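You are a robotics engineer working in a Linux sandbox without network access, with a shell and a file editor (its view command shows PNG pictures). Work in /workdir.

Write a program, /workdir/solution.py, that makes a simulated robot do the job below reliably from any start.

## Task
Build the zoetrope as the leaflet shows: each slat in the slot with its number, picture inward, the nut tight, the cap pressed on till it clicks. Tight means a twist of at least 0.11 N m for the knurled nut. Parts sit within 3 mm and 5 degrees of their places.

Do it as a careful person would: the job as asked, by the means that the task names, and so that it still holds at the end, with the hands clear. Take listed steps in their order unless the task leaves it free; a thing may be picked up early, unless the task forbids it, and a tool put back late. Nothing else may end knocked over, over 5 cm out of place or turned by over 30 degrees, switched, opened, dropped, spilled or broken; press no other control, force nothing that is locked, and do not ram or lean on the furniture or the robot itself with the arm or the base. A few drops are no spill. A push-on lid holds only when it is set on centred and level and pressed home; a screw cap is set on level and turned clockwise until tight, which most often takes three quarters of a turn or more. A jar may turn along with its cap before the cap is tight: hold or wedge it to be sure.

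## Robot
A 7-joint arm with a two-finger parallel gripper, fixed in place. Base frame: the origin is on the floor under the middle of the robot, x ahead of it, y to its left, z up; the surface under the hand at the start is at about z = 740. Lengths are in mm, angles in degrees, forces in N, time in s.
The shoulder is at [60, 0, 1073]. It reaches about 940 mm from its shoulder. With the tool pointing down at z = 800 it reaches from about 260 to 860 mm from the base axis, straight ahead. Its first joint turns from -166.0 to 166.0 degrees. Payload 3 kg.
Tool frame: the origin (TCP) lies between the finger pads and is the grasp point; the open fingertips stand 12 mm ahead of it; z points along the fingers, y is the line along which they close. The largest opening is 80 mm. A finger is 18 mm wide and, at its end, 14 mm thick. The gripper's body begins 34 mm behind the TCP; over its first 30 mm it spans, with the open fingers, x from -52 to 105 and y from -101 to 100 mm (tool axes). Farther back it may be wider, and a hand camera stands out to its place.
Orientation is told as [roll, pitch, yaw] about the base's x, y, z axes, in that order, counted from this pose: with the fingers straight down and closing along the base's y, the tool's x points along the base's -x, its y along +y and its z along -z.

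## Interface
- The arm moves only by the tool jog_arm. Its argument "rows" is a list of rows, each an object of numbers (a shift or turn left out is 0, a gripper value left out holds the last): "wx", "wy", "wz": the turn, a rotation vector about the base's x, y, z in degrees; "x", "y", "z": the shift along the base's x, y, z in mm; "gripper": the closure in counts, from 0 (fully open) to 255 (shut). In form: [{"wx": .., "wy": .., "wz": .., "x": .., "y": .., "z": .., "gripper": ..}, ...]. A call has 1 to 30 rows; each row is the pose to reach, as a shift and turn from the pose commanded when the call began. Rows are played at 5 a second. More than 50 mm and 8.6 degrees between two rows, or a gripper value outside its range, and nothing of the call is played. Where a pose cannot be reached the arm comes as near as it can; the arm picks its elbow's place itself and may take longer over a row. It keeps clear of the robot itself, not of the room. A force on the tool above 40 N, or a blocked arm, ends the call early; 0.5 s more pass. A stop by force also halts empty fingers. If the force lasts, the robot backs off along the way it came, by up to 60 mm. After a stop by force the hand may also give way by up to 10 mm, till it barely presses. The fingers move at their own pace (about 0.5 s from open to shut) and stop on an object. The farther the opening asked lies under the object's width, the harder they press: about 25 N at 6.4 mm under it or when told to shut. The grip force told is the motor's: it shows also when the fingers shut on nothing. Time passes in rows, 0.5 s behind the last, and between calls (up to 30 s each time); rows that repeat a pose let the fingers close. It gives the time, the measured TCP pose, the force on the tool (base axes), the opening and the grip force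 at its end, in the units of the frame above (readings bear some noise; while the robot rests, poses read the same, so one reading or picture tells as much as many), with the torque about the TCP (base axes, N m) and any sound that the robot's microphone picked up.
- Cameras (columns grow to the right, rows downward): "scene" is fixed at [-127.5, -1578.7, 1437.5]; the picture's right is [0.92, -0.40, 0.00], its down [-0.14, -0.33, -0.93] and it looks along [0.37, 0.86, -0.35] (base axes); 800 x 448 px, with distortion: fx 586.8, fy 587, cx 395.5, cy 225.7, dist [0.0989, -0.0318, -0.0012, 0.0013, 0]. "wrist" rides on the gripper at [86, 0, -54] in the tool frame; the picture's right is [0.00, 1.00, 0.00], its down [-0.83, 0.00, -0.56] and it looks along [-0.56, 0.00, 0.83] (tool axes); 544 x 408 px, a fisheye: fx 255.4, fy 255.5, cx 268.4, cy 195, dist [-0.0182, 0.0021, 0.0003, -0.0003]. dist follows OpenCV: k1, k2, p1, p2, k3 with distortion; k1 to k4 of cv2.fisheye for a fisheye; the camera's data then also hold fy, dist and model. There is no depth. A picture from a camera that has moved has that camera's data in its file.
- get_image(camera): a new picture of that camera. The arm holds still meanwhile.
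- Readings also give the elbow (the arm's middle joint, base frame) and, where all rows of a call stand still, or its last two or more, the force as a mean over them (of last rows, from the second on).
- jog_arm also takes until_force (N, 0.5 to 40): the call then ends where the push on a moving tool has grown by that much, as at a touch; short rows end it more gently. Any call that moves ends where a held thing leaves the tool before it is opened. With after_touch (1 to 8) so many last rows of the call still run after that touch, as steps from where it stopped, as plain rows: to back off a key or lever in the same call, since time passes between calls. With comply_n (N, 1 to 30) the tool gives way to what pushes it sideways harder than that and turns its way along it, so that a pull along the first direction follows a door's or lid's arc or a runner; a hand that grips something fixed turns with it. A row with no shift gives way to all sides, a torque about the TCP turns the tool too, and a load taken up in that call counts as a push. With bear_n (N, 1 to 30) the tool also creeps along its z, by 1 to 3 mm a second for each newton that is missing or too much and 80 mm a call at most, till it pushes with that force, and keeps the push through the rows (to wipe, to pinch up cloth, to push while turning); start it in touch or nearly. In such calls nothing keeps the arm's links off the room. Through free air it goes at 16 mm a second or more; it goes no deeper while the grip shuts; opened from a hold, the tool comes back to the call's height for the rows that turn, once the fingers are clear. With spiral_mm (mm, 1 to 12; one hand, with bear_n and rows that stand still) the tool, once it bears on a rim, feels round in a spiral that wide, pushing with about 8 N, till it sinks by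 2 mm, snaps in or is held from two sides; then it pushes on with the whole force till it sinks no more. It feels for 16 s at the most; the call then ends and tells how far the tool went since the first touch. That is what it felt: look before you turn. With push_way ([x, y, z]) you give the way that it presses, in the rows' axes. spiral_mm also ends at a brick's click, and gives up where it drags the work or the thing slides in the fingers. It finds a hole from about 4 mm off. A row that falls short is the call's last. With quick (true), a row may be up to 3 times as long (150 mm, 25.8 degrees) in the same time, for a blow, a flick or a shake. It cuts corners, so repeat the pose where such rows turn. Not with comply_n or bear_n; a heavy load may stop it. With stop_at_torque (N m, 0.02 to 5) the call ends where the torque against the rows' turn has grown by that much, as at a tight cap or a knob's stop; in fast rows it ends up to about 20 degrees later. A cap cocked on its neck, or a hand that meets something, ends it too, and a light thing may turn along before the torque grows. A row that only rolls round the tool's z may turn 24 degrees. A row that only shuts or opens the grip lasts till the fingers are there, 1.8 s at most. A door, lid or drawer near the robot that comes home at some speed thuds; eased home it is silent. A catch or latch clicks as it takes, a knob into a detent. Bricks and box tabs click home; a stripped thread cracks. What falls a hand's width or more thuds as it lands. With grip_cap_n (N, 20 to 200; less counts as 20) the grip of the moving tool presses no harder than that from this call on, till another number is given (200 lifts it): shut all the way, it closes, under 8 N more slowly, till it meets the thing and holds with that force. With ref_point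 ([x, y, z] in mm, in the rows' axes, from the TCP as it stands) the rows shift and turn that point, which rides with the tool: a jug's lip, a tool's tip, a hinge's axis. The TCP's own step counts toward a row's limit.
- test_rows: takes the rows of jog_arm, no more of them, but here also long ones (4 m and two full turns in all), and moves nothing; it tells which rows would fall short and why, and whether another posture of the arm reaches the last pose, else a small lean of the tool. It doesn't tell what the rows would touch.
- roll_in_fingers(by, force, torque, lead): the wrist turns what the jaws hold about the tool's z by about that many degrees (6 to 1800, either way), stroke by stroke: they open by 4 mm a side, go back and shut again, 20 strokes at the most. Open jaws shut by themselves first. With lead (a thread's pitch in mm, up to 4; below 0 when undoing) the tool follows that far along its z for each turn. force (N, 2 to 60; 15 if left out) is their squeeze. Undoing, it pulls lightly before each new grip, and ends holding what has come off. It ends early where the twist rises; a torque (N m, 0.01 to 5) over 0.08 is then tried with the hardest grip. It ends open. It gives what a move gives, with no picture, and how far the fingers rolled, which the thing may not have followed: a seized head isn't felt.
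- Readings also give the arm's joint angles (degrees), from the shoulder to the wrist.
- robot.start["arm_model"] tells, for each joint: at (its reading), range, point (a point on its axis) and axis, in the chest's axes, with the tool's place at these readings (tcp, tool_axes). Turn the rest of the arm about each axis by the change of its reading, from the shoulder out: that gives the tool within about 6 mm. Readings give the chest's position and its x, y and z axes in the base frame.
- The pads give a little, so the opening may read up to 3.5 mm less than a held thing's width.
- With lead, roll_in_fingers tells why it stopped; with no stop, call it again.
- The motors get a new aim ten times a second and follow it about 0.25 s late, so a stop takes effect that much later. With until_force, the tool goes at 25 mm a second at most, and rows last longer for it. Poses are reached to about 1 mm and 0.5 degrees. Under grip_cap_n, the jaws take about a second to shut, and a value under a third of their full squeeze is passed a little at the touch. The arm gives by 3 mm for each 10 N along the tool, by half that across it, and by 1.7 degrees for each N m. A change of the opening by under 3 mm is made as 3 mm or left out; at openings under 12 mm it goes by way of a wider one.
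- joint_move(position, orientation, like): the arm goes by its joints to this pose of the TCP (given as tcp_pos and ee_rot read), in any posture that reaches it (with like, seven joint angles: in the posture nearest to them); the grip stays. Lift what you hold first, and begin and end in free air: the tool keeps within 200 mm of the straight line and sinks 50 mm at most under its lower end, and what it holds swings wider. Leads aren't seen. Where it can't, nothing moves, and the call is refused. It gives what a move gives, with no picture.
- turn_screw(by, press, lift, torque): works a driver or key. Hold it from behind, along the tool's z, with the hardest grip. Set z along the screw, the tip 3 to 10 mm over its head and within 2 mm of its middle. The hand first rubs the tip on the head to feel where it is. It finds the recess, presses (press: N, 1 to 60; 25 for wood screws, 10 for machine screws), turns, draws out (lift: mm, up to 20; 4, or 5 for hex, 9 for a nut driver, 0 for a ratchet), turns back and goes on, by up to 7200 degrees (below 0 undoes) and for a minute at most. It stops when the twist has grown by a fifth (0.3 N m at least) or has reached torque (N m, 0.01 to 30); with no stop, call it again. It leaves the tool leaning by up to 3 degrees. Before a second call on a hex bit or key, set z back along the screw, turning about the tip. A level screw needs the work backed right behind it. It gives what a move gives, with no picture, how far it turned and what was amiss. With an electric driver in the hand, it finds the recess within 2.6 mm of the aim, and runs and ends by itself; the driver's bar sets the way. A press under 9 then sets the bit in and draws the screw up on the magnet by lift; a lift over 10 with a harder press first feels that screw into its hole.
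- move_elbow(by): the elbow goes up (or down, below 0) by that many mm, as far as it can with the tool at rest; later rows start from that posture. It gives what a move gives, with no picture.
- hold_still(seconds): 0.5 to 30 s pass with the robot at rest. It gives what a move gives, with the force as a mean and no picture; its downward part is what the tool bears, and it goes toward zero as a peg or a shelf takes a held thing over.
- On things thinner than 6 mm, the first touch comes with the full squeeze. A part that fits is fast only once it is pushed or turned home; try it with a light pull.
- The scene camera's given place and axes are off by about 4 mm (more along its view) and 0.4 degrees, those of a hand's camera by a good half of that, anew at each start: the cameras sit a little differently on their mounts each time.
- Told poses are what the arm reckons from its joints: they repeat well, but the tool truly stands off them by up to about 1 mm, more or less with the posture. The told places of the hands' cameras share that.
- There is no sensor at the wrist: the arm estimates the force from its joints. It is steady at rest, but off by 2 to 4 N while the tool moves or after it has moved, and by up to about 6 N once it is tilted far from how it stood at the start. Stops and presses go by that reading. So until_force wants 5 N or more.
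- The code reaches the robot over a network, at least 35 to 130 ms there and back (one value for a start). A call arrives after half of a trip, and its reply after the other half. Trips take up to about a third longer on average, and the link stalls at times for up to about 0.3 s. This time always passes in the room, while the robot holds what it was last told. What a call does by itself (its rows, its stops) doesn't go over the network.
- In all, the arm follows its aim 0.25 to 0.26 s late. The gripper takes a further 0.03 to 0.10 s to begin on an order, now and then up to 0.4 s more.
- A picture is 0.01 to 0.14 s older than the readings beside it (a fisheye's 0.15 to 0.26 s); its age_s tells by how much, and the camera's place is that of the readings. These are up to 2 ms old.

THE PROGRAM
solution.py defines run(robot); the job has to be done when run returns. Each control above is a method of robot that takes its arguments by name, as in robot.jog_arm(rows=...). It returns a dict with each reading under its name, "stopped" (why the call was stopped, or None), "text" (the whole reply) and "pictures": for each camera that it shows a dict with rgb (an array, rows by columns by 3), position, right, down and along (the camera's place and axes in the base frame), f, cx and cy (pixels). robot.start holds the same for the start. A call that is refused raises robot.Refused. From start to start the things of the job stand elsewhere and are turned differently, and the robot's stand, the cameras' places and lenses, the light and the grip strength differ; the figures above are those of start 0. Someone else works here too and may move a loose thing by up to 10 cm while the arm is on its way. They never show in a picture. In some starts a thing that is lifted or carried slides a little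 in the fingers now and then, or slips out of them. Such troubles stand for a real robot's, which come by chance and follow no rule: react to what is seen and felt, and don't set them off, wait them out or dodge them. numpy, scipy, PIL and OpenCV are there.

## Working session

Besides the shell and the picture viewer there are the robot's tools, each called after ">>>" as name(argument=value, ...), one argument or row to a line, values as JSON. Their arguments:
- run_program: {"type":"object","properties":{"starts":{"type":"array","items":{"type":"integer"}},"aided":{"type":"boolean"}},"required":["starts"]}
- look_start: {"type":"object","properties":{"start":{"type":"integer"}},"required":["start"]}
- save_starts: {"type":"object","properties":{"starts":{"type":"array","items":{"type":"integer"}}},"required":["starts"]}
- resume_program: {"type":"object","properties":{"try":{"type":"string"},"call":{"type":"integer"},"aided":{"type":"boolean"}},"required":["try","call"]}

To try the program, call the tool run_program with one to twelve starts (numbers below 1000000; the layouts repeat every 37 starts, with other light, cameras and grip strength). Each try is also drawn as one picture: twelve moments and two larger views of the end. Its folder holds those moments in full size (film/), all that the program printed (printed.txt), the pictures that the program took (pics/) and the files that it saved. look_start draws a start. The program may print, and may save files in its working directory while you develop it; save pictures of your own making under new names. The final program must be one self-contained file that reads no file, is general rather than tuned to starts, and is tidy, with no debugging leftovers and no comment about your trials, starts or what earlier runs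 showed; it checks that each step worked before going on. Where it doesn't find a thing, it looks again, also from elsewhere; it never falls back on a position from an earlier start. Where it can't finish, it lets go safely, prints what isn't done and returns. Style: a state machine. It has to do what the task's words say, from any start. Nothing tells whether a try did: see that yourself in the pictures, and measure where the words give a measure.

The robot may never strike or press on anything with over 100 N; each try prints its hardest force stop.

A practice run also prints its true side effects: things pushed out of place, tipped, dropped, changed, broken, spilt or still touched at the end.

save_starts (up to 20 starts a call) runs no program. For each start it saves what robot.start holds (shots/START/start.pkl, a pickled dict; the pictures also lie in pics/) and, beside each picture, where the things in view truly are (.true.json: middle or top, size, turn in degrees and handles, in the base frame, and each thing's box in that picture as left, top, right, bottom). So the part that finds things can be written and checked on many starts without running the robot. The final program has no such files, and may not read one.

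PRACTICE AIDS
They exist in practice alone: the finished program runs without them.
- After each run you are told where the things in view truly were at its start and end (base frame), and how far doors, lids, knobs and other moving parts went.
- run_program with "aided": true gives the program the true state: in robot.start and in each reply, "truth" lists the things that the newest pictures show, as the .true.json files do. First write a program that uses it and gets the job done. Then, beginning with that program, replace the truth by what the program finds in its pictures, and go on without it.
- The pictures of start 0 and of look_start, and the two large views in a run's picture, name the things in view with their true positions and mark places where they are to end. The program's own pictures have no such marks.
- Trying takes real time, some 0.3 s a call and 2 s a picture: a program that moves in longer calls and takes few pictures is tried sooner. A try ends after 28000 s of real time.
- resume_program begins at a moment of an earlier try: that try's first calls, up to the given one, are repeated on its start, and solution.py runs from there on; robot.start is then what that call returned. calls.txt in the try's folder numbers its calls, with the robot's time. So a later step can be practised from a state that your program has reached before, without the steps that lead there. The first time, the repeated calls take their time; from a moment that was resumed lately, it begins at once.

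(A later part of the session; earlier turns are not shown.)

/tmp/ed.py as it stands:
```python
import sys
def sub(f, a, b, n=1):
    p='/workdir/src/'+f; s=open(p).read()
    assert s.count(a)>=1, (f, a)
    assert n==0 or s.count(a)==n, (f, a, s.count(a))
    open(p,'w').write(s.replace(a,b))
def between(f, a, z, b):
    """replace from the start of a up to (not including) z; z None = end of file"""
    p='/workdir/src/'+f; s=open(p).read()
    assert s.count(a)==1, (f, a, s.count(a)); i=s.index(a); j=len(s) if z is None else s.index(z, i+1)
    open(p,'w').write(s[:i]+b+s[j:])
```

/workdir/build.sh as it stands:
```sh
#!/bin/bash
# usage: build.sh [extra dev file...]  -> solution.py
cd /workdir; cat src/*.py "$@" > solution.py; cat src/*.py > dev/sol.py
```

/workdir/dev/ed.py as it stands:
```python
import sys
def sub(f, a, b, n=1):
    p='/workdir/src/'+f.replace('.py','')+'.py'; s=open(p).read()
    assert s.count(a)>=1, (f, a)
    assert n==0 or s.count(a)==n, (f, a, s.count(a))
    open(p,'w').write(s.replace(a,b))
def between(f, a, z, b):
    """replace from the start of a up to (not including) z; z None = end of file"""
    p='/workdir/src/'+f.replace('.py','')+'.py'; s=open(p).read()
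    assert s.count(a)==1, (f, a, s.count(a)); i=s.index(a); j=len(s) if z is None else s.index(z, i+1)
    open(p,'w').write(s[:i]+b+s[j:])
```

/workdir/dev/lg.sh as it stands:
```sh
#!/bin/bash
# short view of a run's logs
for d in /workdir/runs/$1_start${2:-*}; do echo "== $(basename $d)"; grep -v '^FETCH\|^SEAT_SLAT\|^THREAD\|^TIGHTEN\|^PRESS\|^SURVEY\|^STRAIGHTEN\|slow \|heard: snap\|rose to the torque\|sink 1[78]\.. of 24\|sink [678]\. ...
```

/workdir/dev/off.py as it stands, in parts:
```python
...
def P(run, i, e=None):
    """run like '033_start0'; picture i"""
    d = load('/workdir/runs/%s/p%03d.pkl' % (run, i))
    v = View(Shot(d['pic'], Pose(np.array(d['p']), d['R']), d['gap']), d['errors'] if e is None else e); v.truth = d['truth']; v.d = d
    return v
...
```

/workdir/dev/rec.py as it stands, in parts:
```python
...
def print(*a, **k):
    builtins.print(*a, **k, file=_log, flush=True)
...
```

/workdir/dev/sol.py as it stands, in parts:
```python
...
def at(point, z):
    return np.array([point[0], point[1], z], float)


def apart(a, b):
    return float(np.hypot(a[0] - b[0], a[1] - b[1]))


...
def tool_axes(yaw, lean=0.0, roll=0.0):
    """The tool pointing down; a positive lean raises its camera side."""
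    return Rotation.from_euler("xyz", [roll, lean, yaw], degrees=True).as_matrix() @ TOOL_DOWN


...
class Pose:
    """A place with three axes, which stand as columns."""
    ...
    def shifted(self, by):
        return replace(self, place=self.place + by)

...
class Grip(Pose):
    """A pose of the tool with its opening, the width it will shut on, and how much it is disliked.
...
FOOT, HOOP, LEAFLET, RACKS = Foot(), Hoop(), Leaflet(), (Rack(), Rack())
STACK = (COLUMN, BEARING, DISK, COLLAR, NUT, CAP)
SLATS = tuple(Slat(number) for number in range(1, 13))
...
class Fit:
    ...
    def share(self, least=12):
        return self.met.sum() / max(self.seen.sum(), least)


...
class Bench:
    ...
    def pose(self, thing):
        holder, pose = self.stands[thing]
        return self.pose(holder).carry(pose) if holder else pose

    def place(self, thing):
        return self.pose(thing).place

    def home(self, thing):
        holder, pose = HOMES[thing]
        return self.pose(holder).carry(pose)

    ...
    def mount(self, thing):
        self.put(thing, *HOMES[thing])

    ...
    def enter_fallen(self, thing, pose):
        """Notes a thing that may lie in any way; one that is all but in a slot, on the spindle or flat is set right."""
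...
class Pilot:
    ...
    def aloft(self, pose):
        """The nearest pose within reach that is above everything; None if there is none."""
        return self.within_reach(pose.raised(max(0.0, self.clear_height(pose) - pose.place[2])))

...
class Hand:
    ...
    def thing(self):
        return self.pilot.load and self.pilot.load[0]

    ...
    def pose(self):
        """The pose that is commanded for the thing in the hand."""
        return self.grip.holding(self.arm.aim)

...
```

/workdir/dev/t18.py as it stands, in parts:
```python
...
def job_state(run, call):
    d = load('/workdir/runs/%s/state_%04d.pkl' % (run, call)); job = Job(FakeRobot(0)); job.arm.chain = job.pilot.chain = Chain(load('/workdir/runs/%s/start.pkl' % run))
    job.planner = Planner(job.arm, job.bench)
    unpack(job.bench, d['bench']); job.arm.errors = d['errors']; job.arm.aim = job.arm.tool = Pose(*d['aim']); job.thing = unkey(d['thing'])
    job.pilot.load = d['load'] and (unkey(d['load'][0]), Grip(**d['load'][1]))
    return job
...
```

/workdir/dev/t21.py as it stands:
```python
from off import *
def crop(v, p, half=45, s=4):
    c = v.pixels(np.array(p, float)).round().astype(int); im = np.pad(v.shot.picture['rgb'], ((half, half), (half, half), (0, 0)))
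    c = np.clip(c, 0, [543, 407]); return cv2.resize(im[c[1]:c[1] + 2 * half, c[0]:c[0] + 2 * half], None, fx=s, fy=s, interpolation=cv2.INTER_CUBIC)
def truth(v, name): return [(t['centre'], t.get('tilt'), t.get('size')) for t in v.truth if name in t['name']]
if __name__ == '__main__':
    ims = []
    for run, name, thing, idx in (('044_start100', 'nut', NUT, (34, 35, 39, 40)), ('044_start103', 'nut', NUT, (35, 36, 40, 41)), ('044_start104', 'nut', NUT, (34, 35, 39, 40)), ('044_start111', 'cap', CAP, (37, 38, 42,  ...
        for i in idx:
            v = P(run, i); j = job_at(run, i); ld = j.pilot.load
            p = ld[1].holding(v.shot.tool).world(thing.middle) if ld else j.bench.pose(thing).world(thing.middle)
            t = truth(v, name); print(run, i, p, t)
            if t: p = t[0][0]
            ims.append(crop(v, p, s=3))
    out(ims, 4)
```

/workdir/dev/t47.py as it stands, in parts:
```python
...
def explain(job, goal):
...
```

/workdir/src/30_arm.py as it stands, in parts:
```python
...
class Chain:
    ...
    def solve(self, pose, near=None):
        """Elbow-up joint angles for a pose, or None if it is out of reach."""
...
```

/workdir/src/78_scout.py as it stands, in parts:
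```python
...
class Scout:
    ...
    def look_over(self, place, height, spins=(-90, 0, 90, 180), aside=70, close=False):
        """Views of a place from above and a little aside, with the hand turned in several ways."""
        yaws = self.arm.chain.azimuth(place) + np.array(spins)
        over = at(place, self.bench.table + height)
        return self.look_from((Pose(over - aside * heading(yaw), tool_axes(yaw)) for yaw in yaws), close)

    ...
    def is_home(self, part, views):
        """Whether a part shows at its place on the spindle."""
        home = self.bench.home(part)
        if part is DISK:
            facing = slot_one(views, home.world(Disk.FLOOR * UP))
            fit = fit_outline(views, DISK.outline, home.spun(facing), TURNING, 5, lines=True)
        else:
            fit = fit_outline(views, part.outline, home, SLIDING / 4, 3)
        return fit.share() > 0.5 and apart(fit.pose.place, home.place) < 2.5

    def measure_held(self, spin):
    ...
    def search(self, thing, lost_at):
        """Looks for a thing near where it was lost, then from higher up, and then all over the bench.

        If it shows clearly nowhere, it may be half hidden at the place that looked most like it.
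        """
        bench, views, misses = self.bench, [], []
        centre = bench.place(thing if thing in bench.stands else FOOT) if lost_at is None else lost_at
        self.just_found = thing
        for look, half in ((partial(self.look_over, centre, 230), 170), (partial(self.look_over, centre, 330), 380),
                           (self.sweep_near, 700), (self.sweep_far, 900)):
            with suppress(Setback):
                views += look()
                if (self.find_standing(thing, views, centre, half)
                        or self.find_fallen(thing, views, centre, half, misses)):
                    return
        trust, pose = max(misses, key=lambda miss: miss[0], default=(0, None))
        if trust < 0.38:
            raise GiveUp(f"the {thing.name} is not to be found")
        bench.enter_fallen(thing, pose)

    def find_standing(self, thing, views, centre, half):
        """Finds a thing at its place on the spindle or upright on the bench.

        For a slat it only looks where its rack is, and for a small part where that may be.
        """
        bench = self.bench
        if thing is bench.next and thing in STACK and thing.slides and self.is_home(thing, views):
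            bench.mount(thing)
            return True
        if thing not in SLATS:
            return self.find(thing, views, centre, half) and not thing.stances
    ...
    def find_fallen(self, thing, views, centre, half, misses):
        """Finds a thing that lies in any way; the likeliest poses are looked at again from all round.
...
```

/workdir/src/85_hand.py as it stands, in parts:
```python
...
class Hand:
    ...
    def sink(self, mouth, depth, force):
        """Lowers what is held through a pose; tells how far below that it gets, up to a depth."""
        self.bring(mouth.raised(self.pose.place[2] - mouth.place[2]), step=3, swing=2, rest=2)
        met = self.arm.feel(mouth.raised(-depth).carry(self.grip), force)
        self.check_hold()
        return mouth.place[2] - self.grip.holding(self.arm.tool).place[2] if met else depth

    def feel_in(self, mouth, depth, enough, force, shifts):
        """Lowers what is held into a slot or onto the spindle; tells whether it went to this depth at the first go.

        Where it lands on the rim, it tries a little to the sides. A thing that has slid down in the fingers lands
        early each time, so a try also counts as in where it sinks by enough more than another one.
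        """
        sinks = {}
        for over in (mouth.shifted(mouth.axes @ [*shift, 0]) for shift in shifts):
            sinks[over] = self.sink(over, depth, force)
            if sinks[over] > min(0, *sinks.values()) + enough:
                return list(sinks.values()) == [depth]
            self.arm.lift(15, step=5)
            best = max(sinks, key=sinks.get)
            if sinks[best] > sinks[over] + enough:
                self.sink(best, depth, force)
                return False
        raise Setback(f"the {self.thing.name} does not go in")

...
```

```bash
cd /workdir/dev; python3 - <<'E'
from ed import *
sub('78_scout', '''        return fit.share() > 0.5 and apart(fit.pose.place, home.place) < 2.5
''', '''        return fit.share(60 * len(views)) > 0.5 and apart(fit.pose.place, home.place) < 2.5
''')
sub('78_scout', '''        """Whether a part shows at its place on the spindle."""''', '''        """Whether a part shows at its place on the spindle, in views from close above that."""''')
sub('78_scout', '''        self.just_found = thing
        for look, half in (''', '''        self.just_found = thing
        if thing is bench.next and thing in STACK and thing.slides and apart(centre, bench.place(FOOT)) < 60:
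            if self.is_home(thing, self.look_over(bench.place(FOOT), 185, aside=0)):
                return bench.mount(thing)
        for look, half in (''')
sub('78_scout', '''                        or self.find_fallen(thing, views, centre, half, misses)):
                    return
''', '''                        or self.find_fallen(thing, views, centre, half, misses)):
                    return None
''')
sub('78_scout', '''        bench.enter_fallen(thing, pose)

    def find_standing(self, thing, views, centre, half):
        """Finds a thing at its place on the spindle or upright on the bench.

        For a slat it only looks where its rack is, and for a small part where that may be.
        """
        bench = self.bench
        if thing is bench.next and thing in STACK and thing.slides and self.is_home(thing, views):
            bench.mount(thing)
            return True
''', '''        return bench.enter_fallen(thing, pose)

    def find_standing(self, thing, views, centre, half):
        """Finds a thing upright on the bench.

        For a slat it only looks where its rack is, and for a small part where that may be.
        """
        bench = self.bench
''')
E
sed -n '/def search/,/def find_fallen/p' ../src/78_scout.py; cd ..; dev/lg.sh 058 '16[57]' 150 | grep -v 'hunt p\|down at\|sink '; dev/lg.sh 058 171 150 | grep -v 'hunt p\|down at\|sink '; grep -h 'leans\|hoop \[' runs/058_start168/log.txt
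```

```text
    def search(self, thing, lost_at):
        """Looks for a thing near where it was lost, then from higher up, and then all over the bench.

        If it shows clearly nowhere, it may be half hidden at the place that looked most like it.
        """
        bench, views, misses = self.bench, [], []
        centre = bench.place(thing if thing in bench.stands else FOOT) if lost_at is None else lost_at
        self.just_found = thing
        if thing is bench.next and thing in STACK and thing.slides and apart(centre, bench.place(FOOT)) < 60:
            if self.is_home(thing, self.look_over(bench.place(FOOT), 185, aside=0)):
                return bench.mount(thing)
        for look, half in ((partial(self.look_over, centre, 230), 170), (partial(self.look_over, centre, 330), 380),
                           (self.sweep_near, 700), (self.sweep_far, 900)):
            with suppress(Setback):
                views += look()
                if (self.find_standing(thing, views, centre, half)
                        or self.find_fallen(thing, views, centre, half, misses)):
                    return None
        trust, pose = max(misses, key=lambda miss: miss[0], default=(0, None))
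        if trust < 0.38:
            raise GiveUp(f"the {thing.name} is not to be found")
        return bench.enter_fallen(thing, pose)

    def find_standing(self, thing, views, centre, half):
        """Finds a thing upright on the bench.

        For a slat it only looks where its rack is, and for a small part where that may be.
        """
        bench = self.bench
        if thing not in SLATS:
            return self.find(thing, views, centre, half) and not thing.stances
        if bench.knows(thing) and bench.holder(thing):
            self.find(bench.holder(thing), views, bench.place(bench.holder(thing)), 110)
        return False

    def find_fallen(self, thing, views, centre, half, misses):
== 058_start165
   hoop [-2.  -0.5  0.4] tilt 0.1 share 0.93
  TROUBLE the hoop is not where it was
SEARCH hoop t=1094 p=88 c=681
   confirm 0.94 [ 476. -155.  906.] tilt 0 true tilt 0 err [ 1.  0. -1.]
   FOUND hoop None [ 476. -155.  906.] tilt 0 true tilt 0 err [ 1.  0. -1.]
SET_DOWN hoop t=1153 p=96 c=715
   hoop [-0.9  0.2  0.3] tilt 0.2 share 0.88
END calls 839 done 19
   leans [-0.3 -0.1 -0.2 -0.2 -0.2 -0.5  0.1 -0.1 -0.2 -0.2 -0.8 -0.5] p 109
== 058_start167
SET_DOWN cap t=203 p=29 c=136
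   ! 536 joint_move t=924 [438.4, 583.3, 1040.5] 0.0 the held thing left the tool ['heard: thud'] -0.5 
  TROUBLE a swing ended early: the held thing left the tool
SEARCH slat 9 t=928 p=72 c=538
   confirm 0.96 [482. 534. 741.] tilt 89 true tilt 90 err [ 1. -0. -1.]
   FOUND slat 9 None [482. 534. 741.] tilt 90 true tilt 90 err [ 1. -0. -1.]
SET_DOWN slat 9 t=996 p=81 c=577
  TROUBLE the slat 9 is not where it was
SEARCH slat 9 t=1009 p=81 c=585
  TROUBLE the slat 9 is not to be found
POSTPONE slat 9 t=1009 p=81 c=585
  TROUBLE the slat 12 is not where it was
SEARCH slat 12 t=1095 p=88 c=645
   confirm 0.69 [642. 407. 754.] tilt 107 true tilt 106 err [ 0. -1. -1.]
   FOUND slat 12 None [642. 407. 754.] tilt 107 true tilt 106 err [ 0. -1. -1.]
SET_DOWN slat 12 t=1160 p=97 c=684
  TROUBLE the slat 12 is not where it was
SEARCH slat 12 t=1174 p=97 c=692
   confirm 0.77 [171. 649. 740.] tilt 89 true tilt 90 err [ 0.  0. -2.]
   FOUND slat 12 None [171. 649. 741.] tilt 90 true tilt 90 err [ 0.  0. -1.]
  TROUBLE the slat 9 is not where it was
SEARCH slat 9 t=1314 p=113 c=775
   confirm 0.97 [292. 549. 741.] tilt 89 true tilt 90 err [-0. -0. -1.]
   FOUND slat 9 None [292. 549. 741.] tilt 90 true tilt 90 err [-0. -0. -1.]
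   hoop [-0.4 -0.4  0.4] tilt 0.1 share 0.97
END calls 938 done 19
   leans [-0.5 -0.5 -0.5 -0.2 -0.2 -0.2 -0.2 -0.2  0.  -0.5 -0.7  0. ] p 135
== 058_start171
   ! 90 jog_arm t=124 [558.6, 406.2, 788.7] 0.0 stopped in row 3: the held thing left the tool [] -0.9 
  TROUBLE a move ended early: stopped in row 3: the held thing left the tool
SEARCH column t=128 p=23 c=93
   confirm 0.78 [558. 407. 757.] tilt 0 true tilt 0 err [ 0. -0. -1.]
   FOUND column None [558. 407. 757.] tilt 0 true tilt 0 err [ 0. -0. -1.]
SET_DOWN nut t=274 p=39 c=187
   ! 367 jog_arm t=664 [655.9, 364.9, 977.9] 0.0 stopped in row 5: the held thing left the tool [] 0.7 
  TROUBLE a move ended early: stopped in row 5: the held thing left the tool
SEARCH slat 2 t=668 p=56 c=370
   confirm 0.69 [727. 369. 750.] tilt 103 true tilt 102 err [ 0.  1. -2.]
   FOUND slat 2 None [727. 369. 750.] tilt 103 true tilt 102 err [ 0.  1. -2.]
SET_DOWN slat 2 t=736 p=65 c=409
  TROUBLE the slat 2 is not where it was
SEARCH slat 2 t=749 p=65 c=417
   confirm 0.76 [512. 373. 741.] tilt 89 true tilt 90 err [-0.  0. -1.]
   FOUND slat 2 None [512. 373. 742.] tilt 90 true tilt 90 err [-0.  0. -0.]
   hoop [-1.  -0.2  0.4] tilt 0.3 share 0.86
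END calls 863 done 19
   leans [ 0.2  0.2  0.2  0.   0.   0.2  0.1  0.5  0.2  0.  -0.2 -0.2] p 122
   leans [4.2 4.  4.  4.1 4.1 4.2 4.2 0.2] p 68
   leans [ 4.2  4.2  4.2  4.2  4.   4.   4.2  0.2  0.5 -0.1  0.  -0.2] p 82
   leans [-0.2  0.  -0.2 -0.2  0.  -2.  -1.5  0.   0.2 -0.2  0.  -0.5] p 84
   leans [-0.2 -0.5 -0.2 -0.2 -0.1 -2.  -0.8  0.   0.  -0.3 -0.1 -0.5] p 89
   hoop [-0.9 -0.2  0.5] tilt 0.5 share 0.86
```

```bash
cd /workdir/dev; python3 - <<'E'
from ed import *
sub('78_scout', '''        if thing is bench.next and thing in STACK and thing.slides and apart(centre, bench.place(FOOT)) < 60:
            if self.is_home(thing, self.look_over(bench.place(FOOT), 185, aside=0)):
                return bench.mount(thing)
''', '''        may_be_home = thing is bench.next and thing in STACK and thing.slides and apart(centre, bench.place(FOOT)) < 60
        if may_be_home and self.is_home(thing, self.look_over(bench.place(FOOT), 185, aside=0)):
            bench.mount(thing)
            return
''')
sub('78_scout', '''                    return None
        trust, pose''', '''                    return
        trust, pose''')
sub('78_scout', '''        return bench.enter_fallen(thing, pose)

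    def find_standing''', '''        bench.enter_fallen(thing, pose)

    def find_standing''')
E
cd ..; ./build.sh dev/rec.py; cd dev; sed -n '/SEARCH slat 9 t=1009/,/SEARCH slat 12/p' ../runs/058_start167/log.txt | cut -c1-150; timeout 200 python3 - <<'E'
from t47 import *
from t21 import truth
job = job_state('058_start167', 585); j = job.arm.chain.solve(job.arm.aim); print(j)
if j is not None: job.arm.joints = j
pose = job.pilot.aloft(Pose(at(job.bench.place(SLATS[8]), 970), tool_axes(40))); explain(job, Grip(pose.place, pose.axes))
for i in range(66, 90):
    v=P('058_start167', i); print(i, v.d['call'], [(t[0], t[1]) for t in truth(v,'slat') if t[0][0]>530 and t[0][2]<800 and t[0][1]>350 and t[2][0]<100])
E
```

```text
SEARCH slat 9 t=1009 p=81 c=585
  TROUBLE the slat 9 is not to be found
POSTPONE slat 9 t=1009 p=81 c=585
FETCH slat 10 t=1009 p=81 c=585
SEAT_SLAT slat 10 t=1030 p=82 c=599
FETCH slat 11 t=1052 p=84 c=612
   grip slat 11 tilt 8 cost 9 w 5 True
SEAT_SLAT slat 11 t=1069 p=85 c=626
FETCH slat 12 t=1089 p=87 c=639
  TROUBLE the slat 12 is not where it was
SEARCH slat 12 t=1095 p=88 c=645
[ 70.1   34.52   0.   113.47   1.72  31.6  113.64]
aim [266.42 574.07 798.3 ] tilt 0.9999999999882334 [ 70.1   34.52   0.   113.47   1.72  31.6  113.64] goal [257.92 582.57 970.  ] 0.0 [ 71.22  17.63  -0.   110.48   0.    51.89  31.22]
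 h 970.0 [266.42 574.07 970.  ] [257.92 582.57 970.  ]
    [ 69.99  16.64   0.   112.05   1.21  50.98 109.23] [ 71.22  17.63  -0.   110.48   0.    51.89  31.22]
    [(152, 326), (146, 326), (134, 326), (124, 326), (119, 326), (119, 326), (121, 326), (121, 326)]
 h 1010.0 [ 266.42  574.07 1010.  ] [ 257.92  582.57 1010.  ]
    [ 69.97  13.77  -0.   109.83   1.13  56.07 109.34] [ 71.22  14.81  -0.   108.25   0.    56.94  31.21]
    [(182, 408), (175, 408), (164, 408), (157, 408), (153, 408), (152, 408), (154, 408), (155, 408)]
 h 1050.0 [ 266.42  574.07 1050.  ] [ 257.92  582.57 1050.  ]
    [ 69.96  11.47  -0.   106.89   1.07  61.3  109.44] [ 71.22  12.56  -0.   105.3    0.    62.13  31.21]
    [(215, 448), (207, 448), (198, 448), (192, 448), (189, 448), (189, 448), (190, 448), (190, 448)]
 h 1090.0 [ 266.42  574.07 1090.  ] [ 257.92  582.57 1090.  ]
    [ 69.94   9.8    0.   103.16   1.03  66.7  109.54] [ 71.22  10.95  -0.   101.52   0.    67.53  31.21]
    [(250, 488), (242, 488), (234, 488), (229, 488), (226, 488), (226, 488), (227, 488), (228, 488)]
66 484 [([642.0, 408.0, 755.0], 106)]
67 488 [([642.0, 408.0, 755.0], 106)]
68 499 [([642.0, 408.0, 755.0], 106)]
69 511 [([642.0, 408.0, 755.0], 106)]
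70 515 [([642.0, 408.0, 755.0], 106)]
71 526 [([642.0, 408.0, 755.0], 106)]
72 543 [([642.0, 408.0, 755.0], 106)]
73 546 [([642.0, 408.0, 755.0], 106)]
74 549 [([642.0, 408.0, 755.0], 106)]
75 552 [([642.0, 408.0, 755.0], 106)]
76 556 [([642.0, 408.0, 755.0], 106)]
77 559 [([642.0, 408.0, 755.0], 106)]
78 562 [([642.0, 408.0, 755.0], 106)]
79 565 [([642.0, 408.0, 755.0], 106)]
80 569 [([642.0, 408.0, 755.0], 106)]
81 591 [([642.0, 408.0, 755.0], 106)]
82 603 [([642.0, 408.0, 755.0], 106)]
83 607 [([642.0, 408.0, 755.0], 106)]
84 618 [([642.0, 408.0, 755.0], 106)]
85 630 [([642.0, 408.0, 755.0], 106)]
86 634 [([642.0, 408.0, 755.0], 106)]
87 645 [([642.0, 408.0, 755.0], 106)]
88 650 [([642.0, 408.0, 755.0], 106)]
89 653 [([642.0, 408.0, 755.0], 106)]
```

```bash
cd /workdir/dev; timeout 200 python3 - <<'E'
from t21 import *
last=None
for i in range(18, 68):
    v=P('058_start167', i); r=[(t[0], t[1]) for t in truth(v,'slat') if t[0][0]>530 and t[0][2]<800 and t[0][1]>390 and t[2][0]<100]
    if r!=last: print(i, v.d['call'], r)
    last=r
E
sed -n 1,52p ../runs/058_start167/log.txt | cut -c1-120 | tail -42
```

```text
18 70 []
20 76 [([567.0, 420.0, 794.0], 0)]
46 310 []
48 329 [([642.0, 408.0, 755.0], 106)]
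FETCH disk t=218 p=29 c=144
THREAD disk t=233 p=30 c=155
FETCH collar t=259 p=32 c=168
THREAD collar t=274 p=33 c=178
FETCH nut t=294 p=35 c=191
THREAD nut t=309 p=36 c=201
   sink 18.5 of 24.0 [392.4 349.2 875.7] [0.0, 2.6, 0.0]
TIGHTEN nut t=320 p=37 c=208
   ! 213 roll_in_fingers t=474 [392.5, 348.7, 863.3] 40.6 the twist at the wrist rose to the torque asked for [] -0.5 
   twist True [-0.01, 0.16, 0.09, 0.36, 0.4] grip 24.9
FETCH cap t=490 p=38 c=228
THREAD cap t=505 p=39 c=238
   sink 7.6 of 12.0 [392.4 349.  875.7] [-1.1, 2.4, 1.2]
PRESS cap t=520 p=40 c=247
   ! 261 jog_arm t=535 [393.5, 349.6, 898.4] 0.0  ['heard: snap'] 20.8 
FETCH slat 1 t=539 p=42 c=266
SEAT_SLAT slat 1 t=557 p=43 c=279
FETCH slat 12 t=576 p=45 c=292
SEAT_SLAT slat 12 t=595 p=46 c=306
   HAND slat 12 p 46 off [-0.7 -0.8 16.2] tilt 0 gap 3.9
   HAND slat 12 p 47 off [-0.5 -1.  16.1] tilt 1 gap 3.9
   sink -4.1 of 10.0 [600.2 378.7 757.7] [-0.4, 1.6, -0.3]
   sink -17.2 of 10.0 [603.6 381.6 757.7] [-1.5, 2.0, 0.6]
   sink -17.1 of 10.0 [600.2 378.7 757.7] [-0.3, 1.0, -0.6]
   leans [2.] p 50
FETCH slat 2 t=636 p=50 c=332
   grip slat 2 tilt 16 cost 22 w 5 True
SEAT_SLAT slat 2 t=656 p=51 c=345
FETCH slat 3 t=675 p=53 c=358
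SEAT_SLAT slat 3 t=694 p=54 c=372
FETCH slat 4 t=712 p=56 c=385
SEAT_SLAT slat 4 t=730 p=57 c=399
FETCH slat 5 t=748 p=59 c=412
SEAT_SLAT slat 5 t=766 p=60 c=426
FETCH slat 6 t=784 p=62 c=439
SEAT_SLAT slat 6 t=800 p=63 c=453
FETCH slat 7 t=818 p=65 c=466
   grip slat 7 tilt 38 cost 90 w 5 True
SEAT_SLAT slat 7 t=837 p=66 c=480
FETCH slat 8 t=856 p=68 c=493
SEAT_SLAT slat 8 t=873 p=69 c=507
FETCH slat 9 t=896 p=71 c=520
```

```bash
cd /workdir/dev; python3 - <<'E'
from ed import *
sub('85_hand', '''        sinks = {}
        for over in (mouth.shifted(mouth.axes @ [*shift, 0]) for shift in shifts):
            sinks[over] = self.sink(over, depth, force)
''', '''        tries, sinks = [mouth.shifted(mouth.axes @ [*shift, 0]) for shift in shifts], {}
        while tries:
            over = tries.pop(0)
            sinks[over] = self.sink(over, depth, force)
''')
sub('85_hand', '''                self.sink(best, depth, force)
                return False
''', '''                tries.insert(0, best)
''')
sub('85_hand', '''        early each time, so a try also counts as in where it sinks by enough more than another one.
''', '''        early each time, so a try also counts as in, or is made again, where it sinks by enough more than another.
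''')
E
cd ..; ./build.sh dev/rec.py; awk 'length>120{print FILENAME":"FNR": "length}' src/*.py; sed -n '/def feel_in/,/def wring/p' src/85_hand.py; cp -r src src_059
```

```text
    def feel_in(self, mouth, depth, enough, force, shifts):
        """Lowers what is held into a slot or onto the spindle; tells whether it went to this depth at the first go.

        Where it lands on the rim, it tries a little to the sides. A thing that has slid down in the fingers lands
        early each time, so a try also counts as in, or is made again, where it sinks by enough more than another.
        """
        tries, sinks = [mouth.shifted(mouth.axes @ [*shift, 0]) for shift in shifts], {}
        while tries:
            over = tries.pop(0)
            sinks[over] = self.sink(over, depth, force)
            if sinks[over] > min(0, *sinks.values()) + enough:
                return list(sinks.values()) == [depth]
            self.arm.lift(15, step=5)
            best = max(sinks, key=sinks.get)
            if sinks[best] > sinks[over] + enough:
                tries.insert(0, best)
        raise Setback(f"the {self.thing.name} does not go in")

    def wring(self, twist):
```

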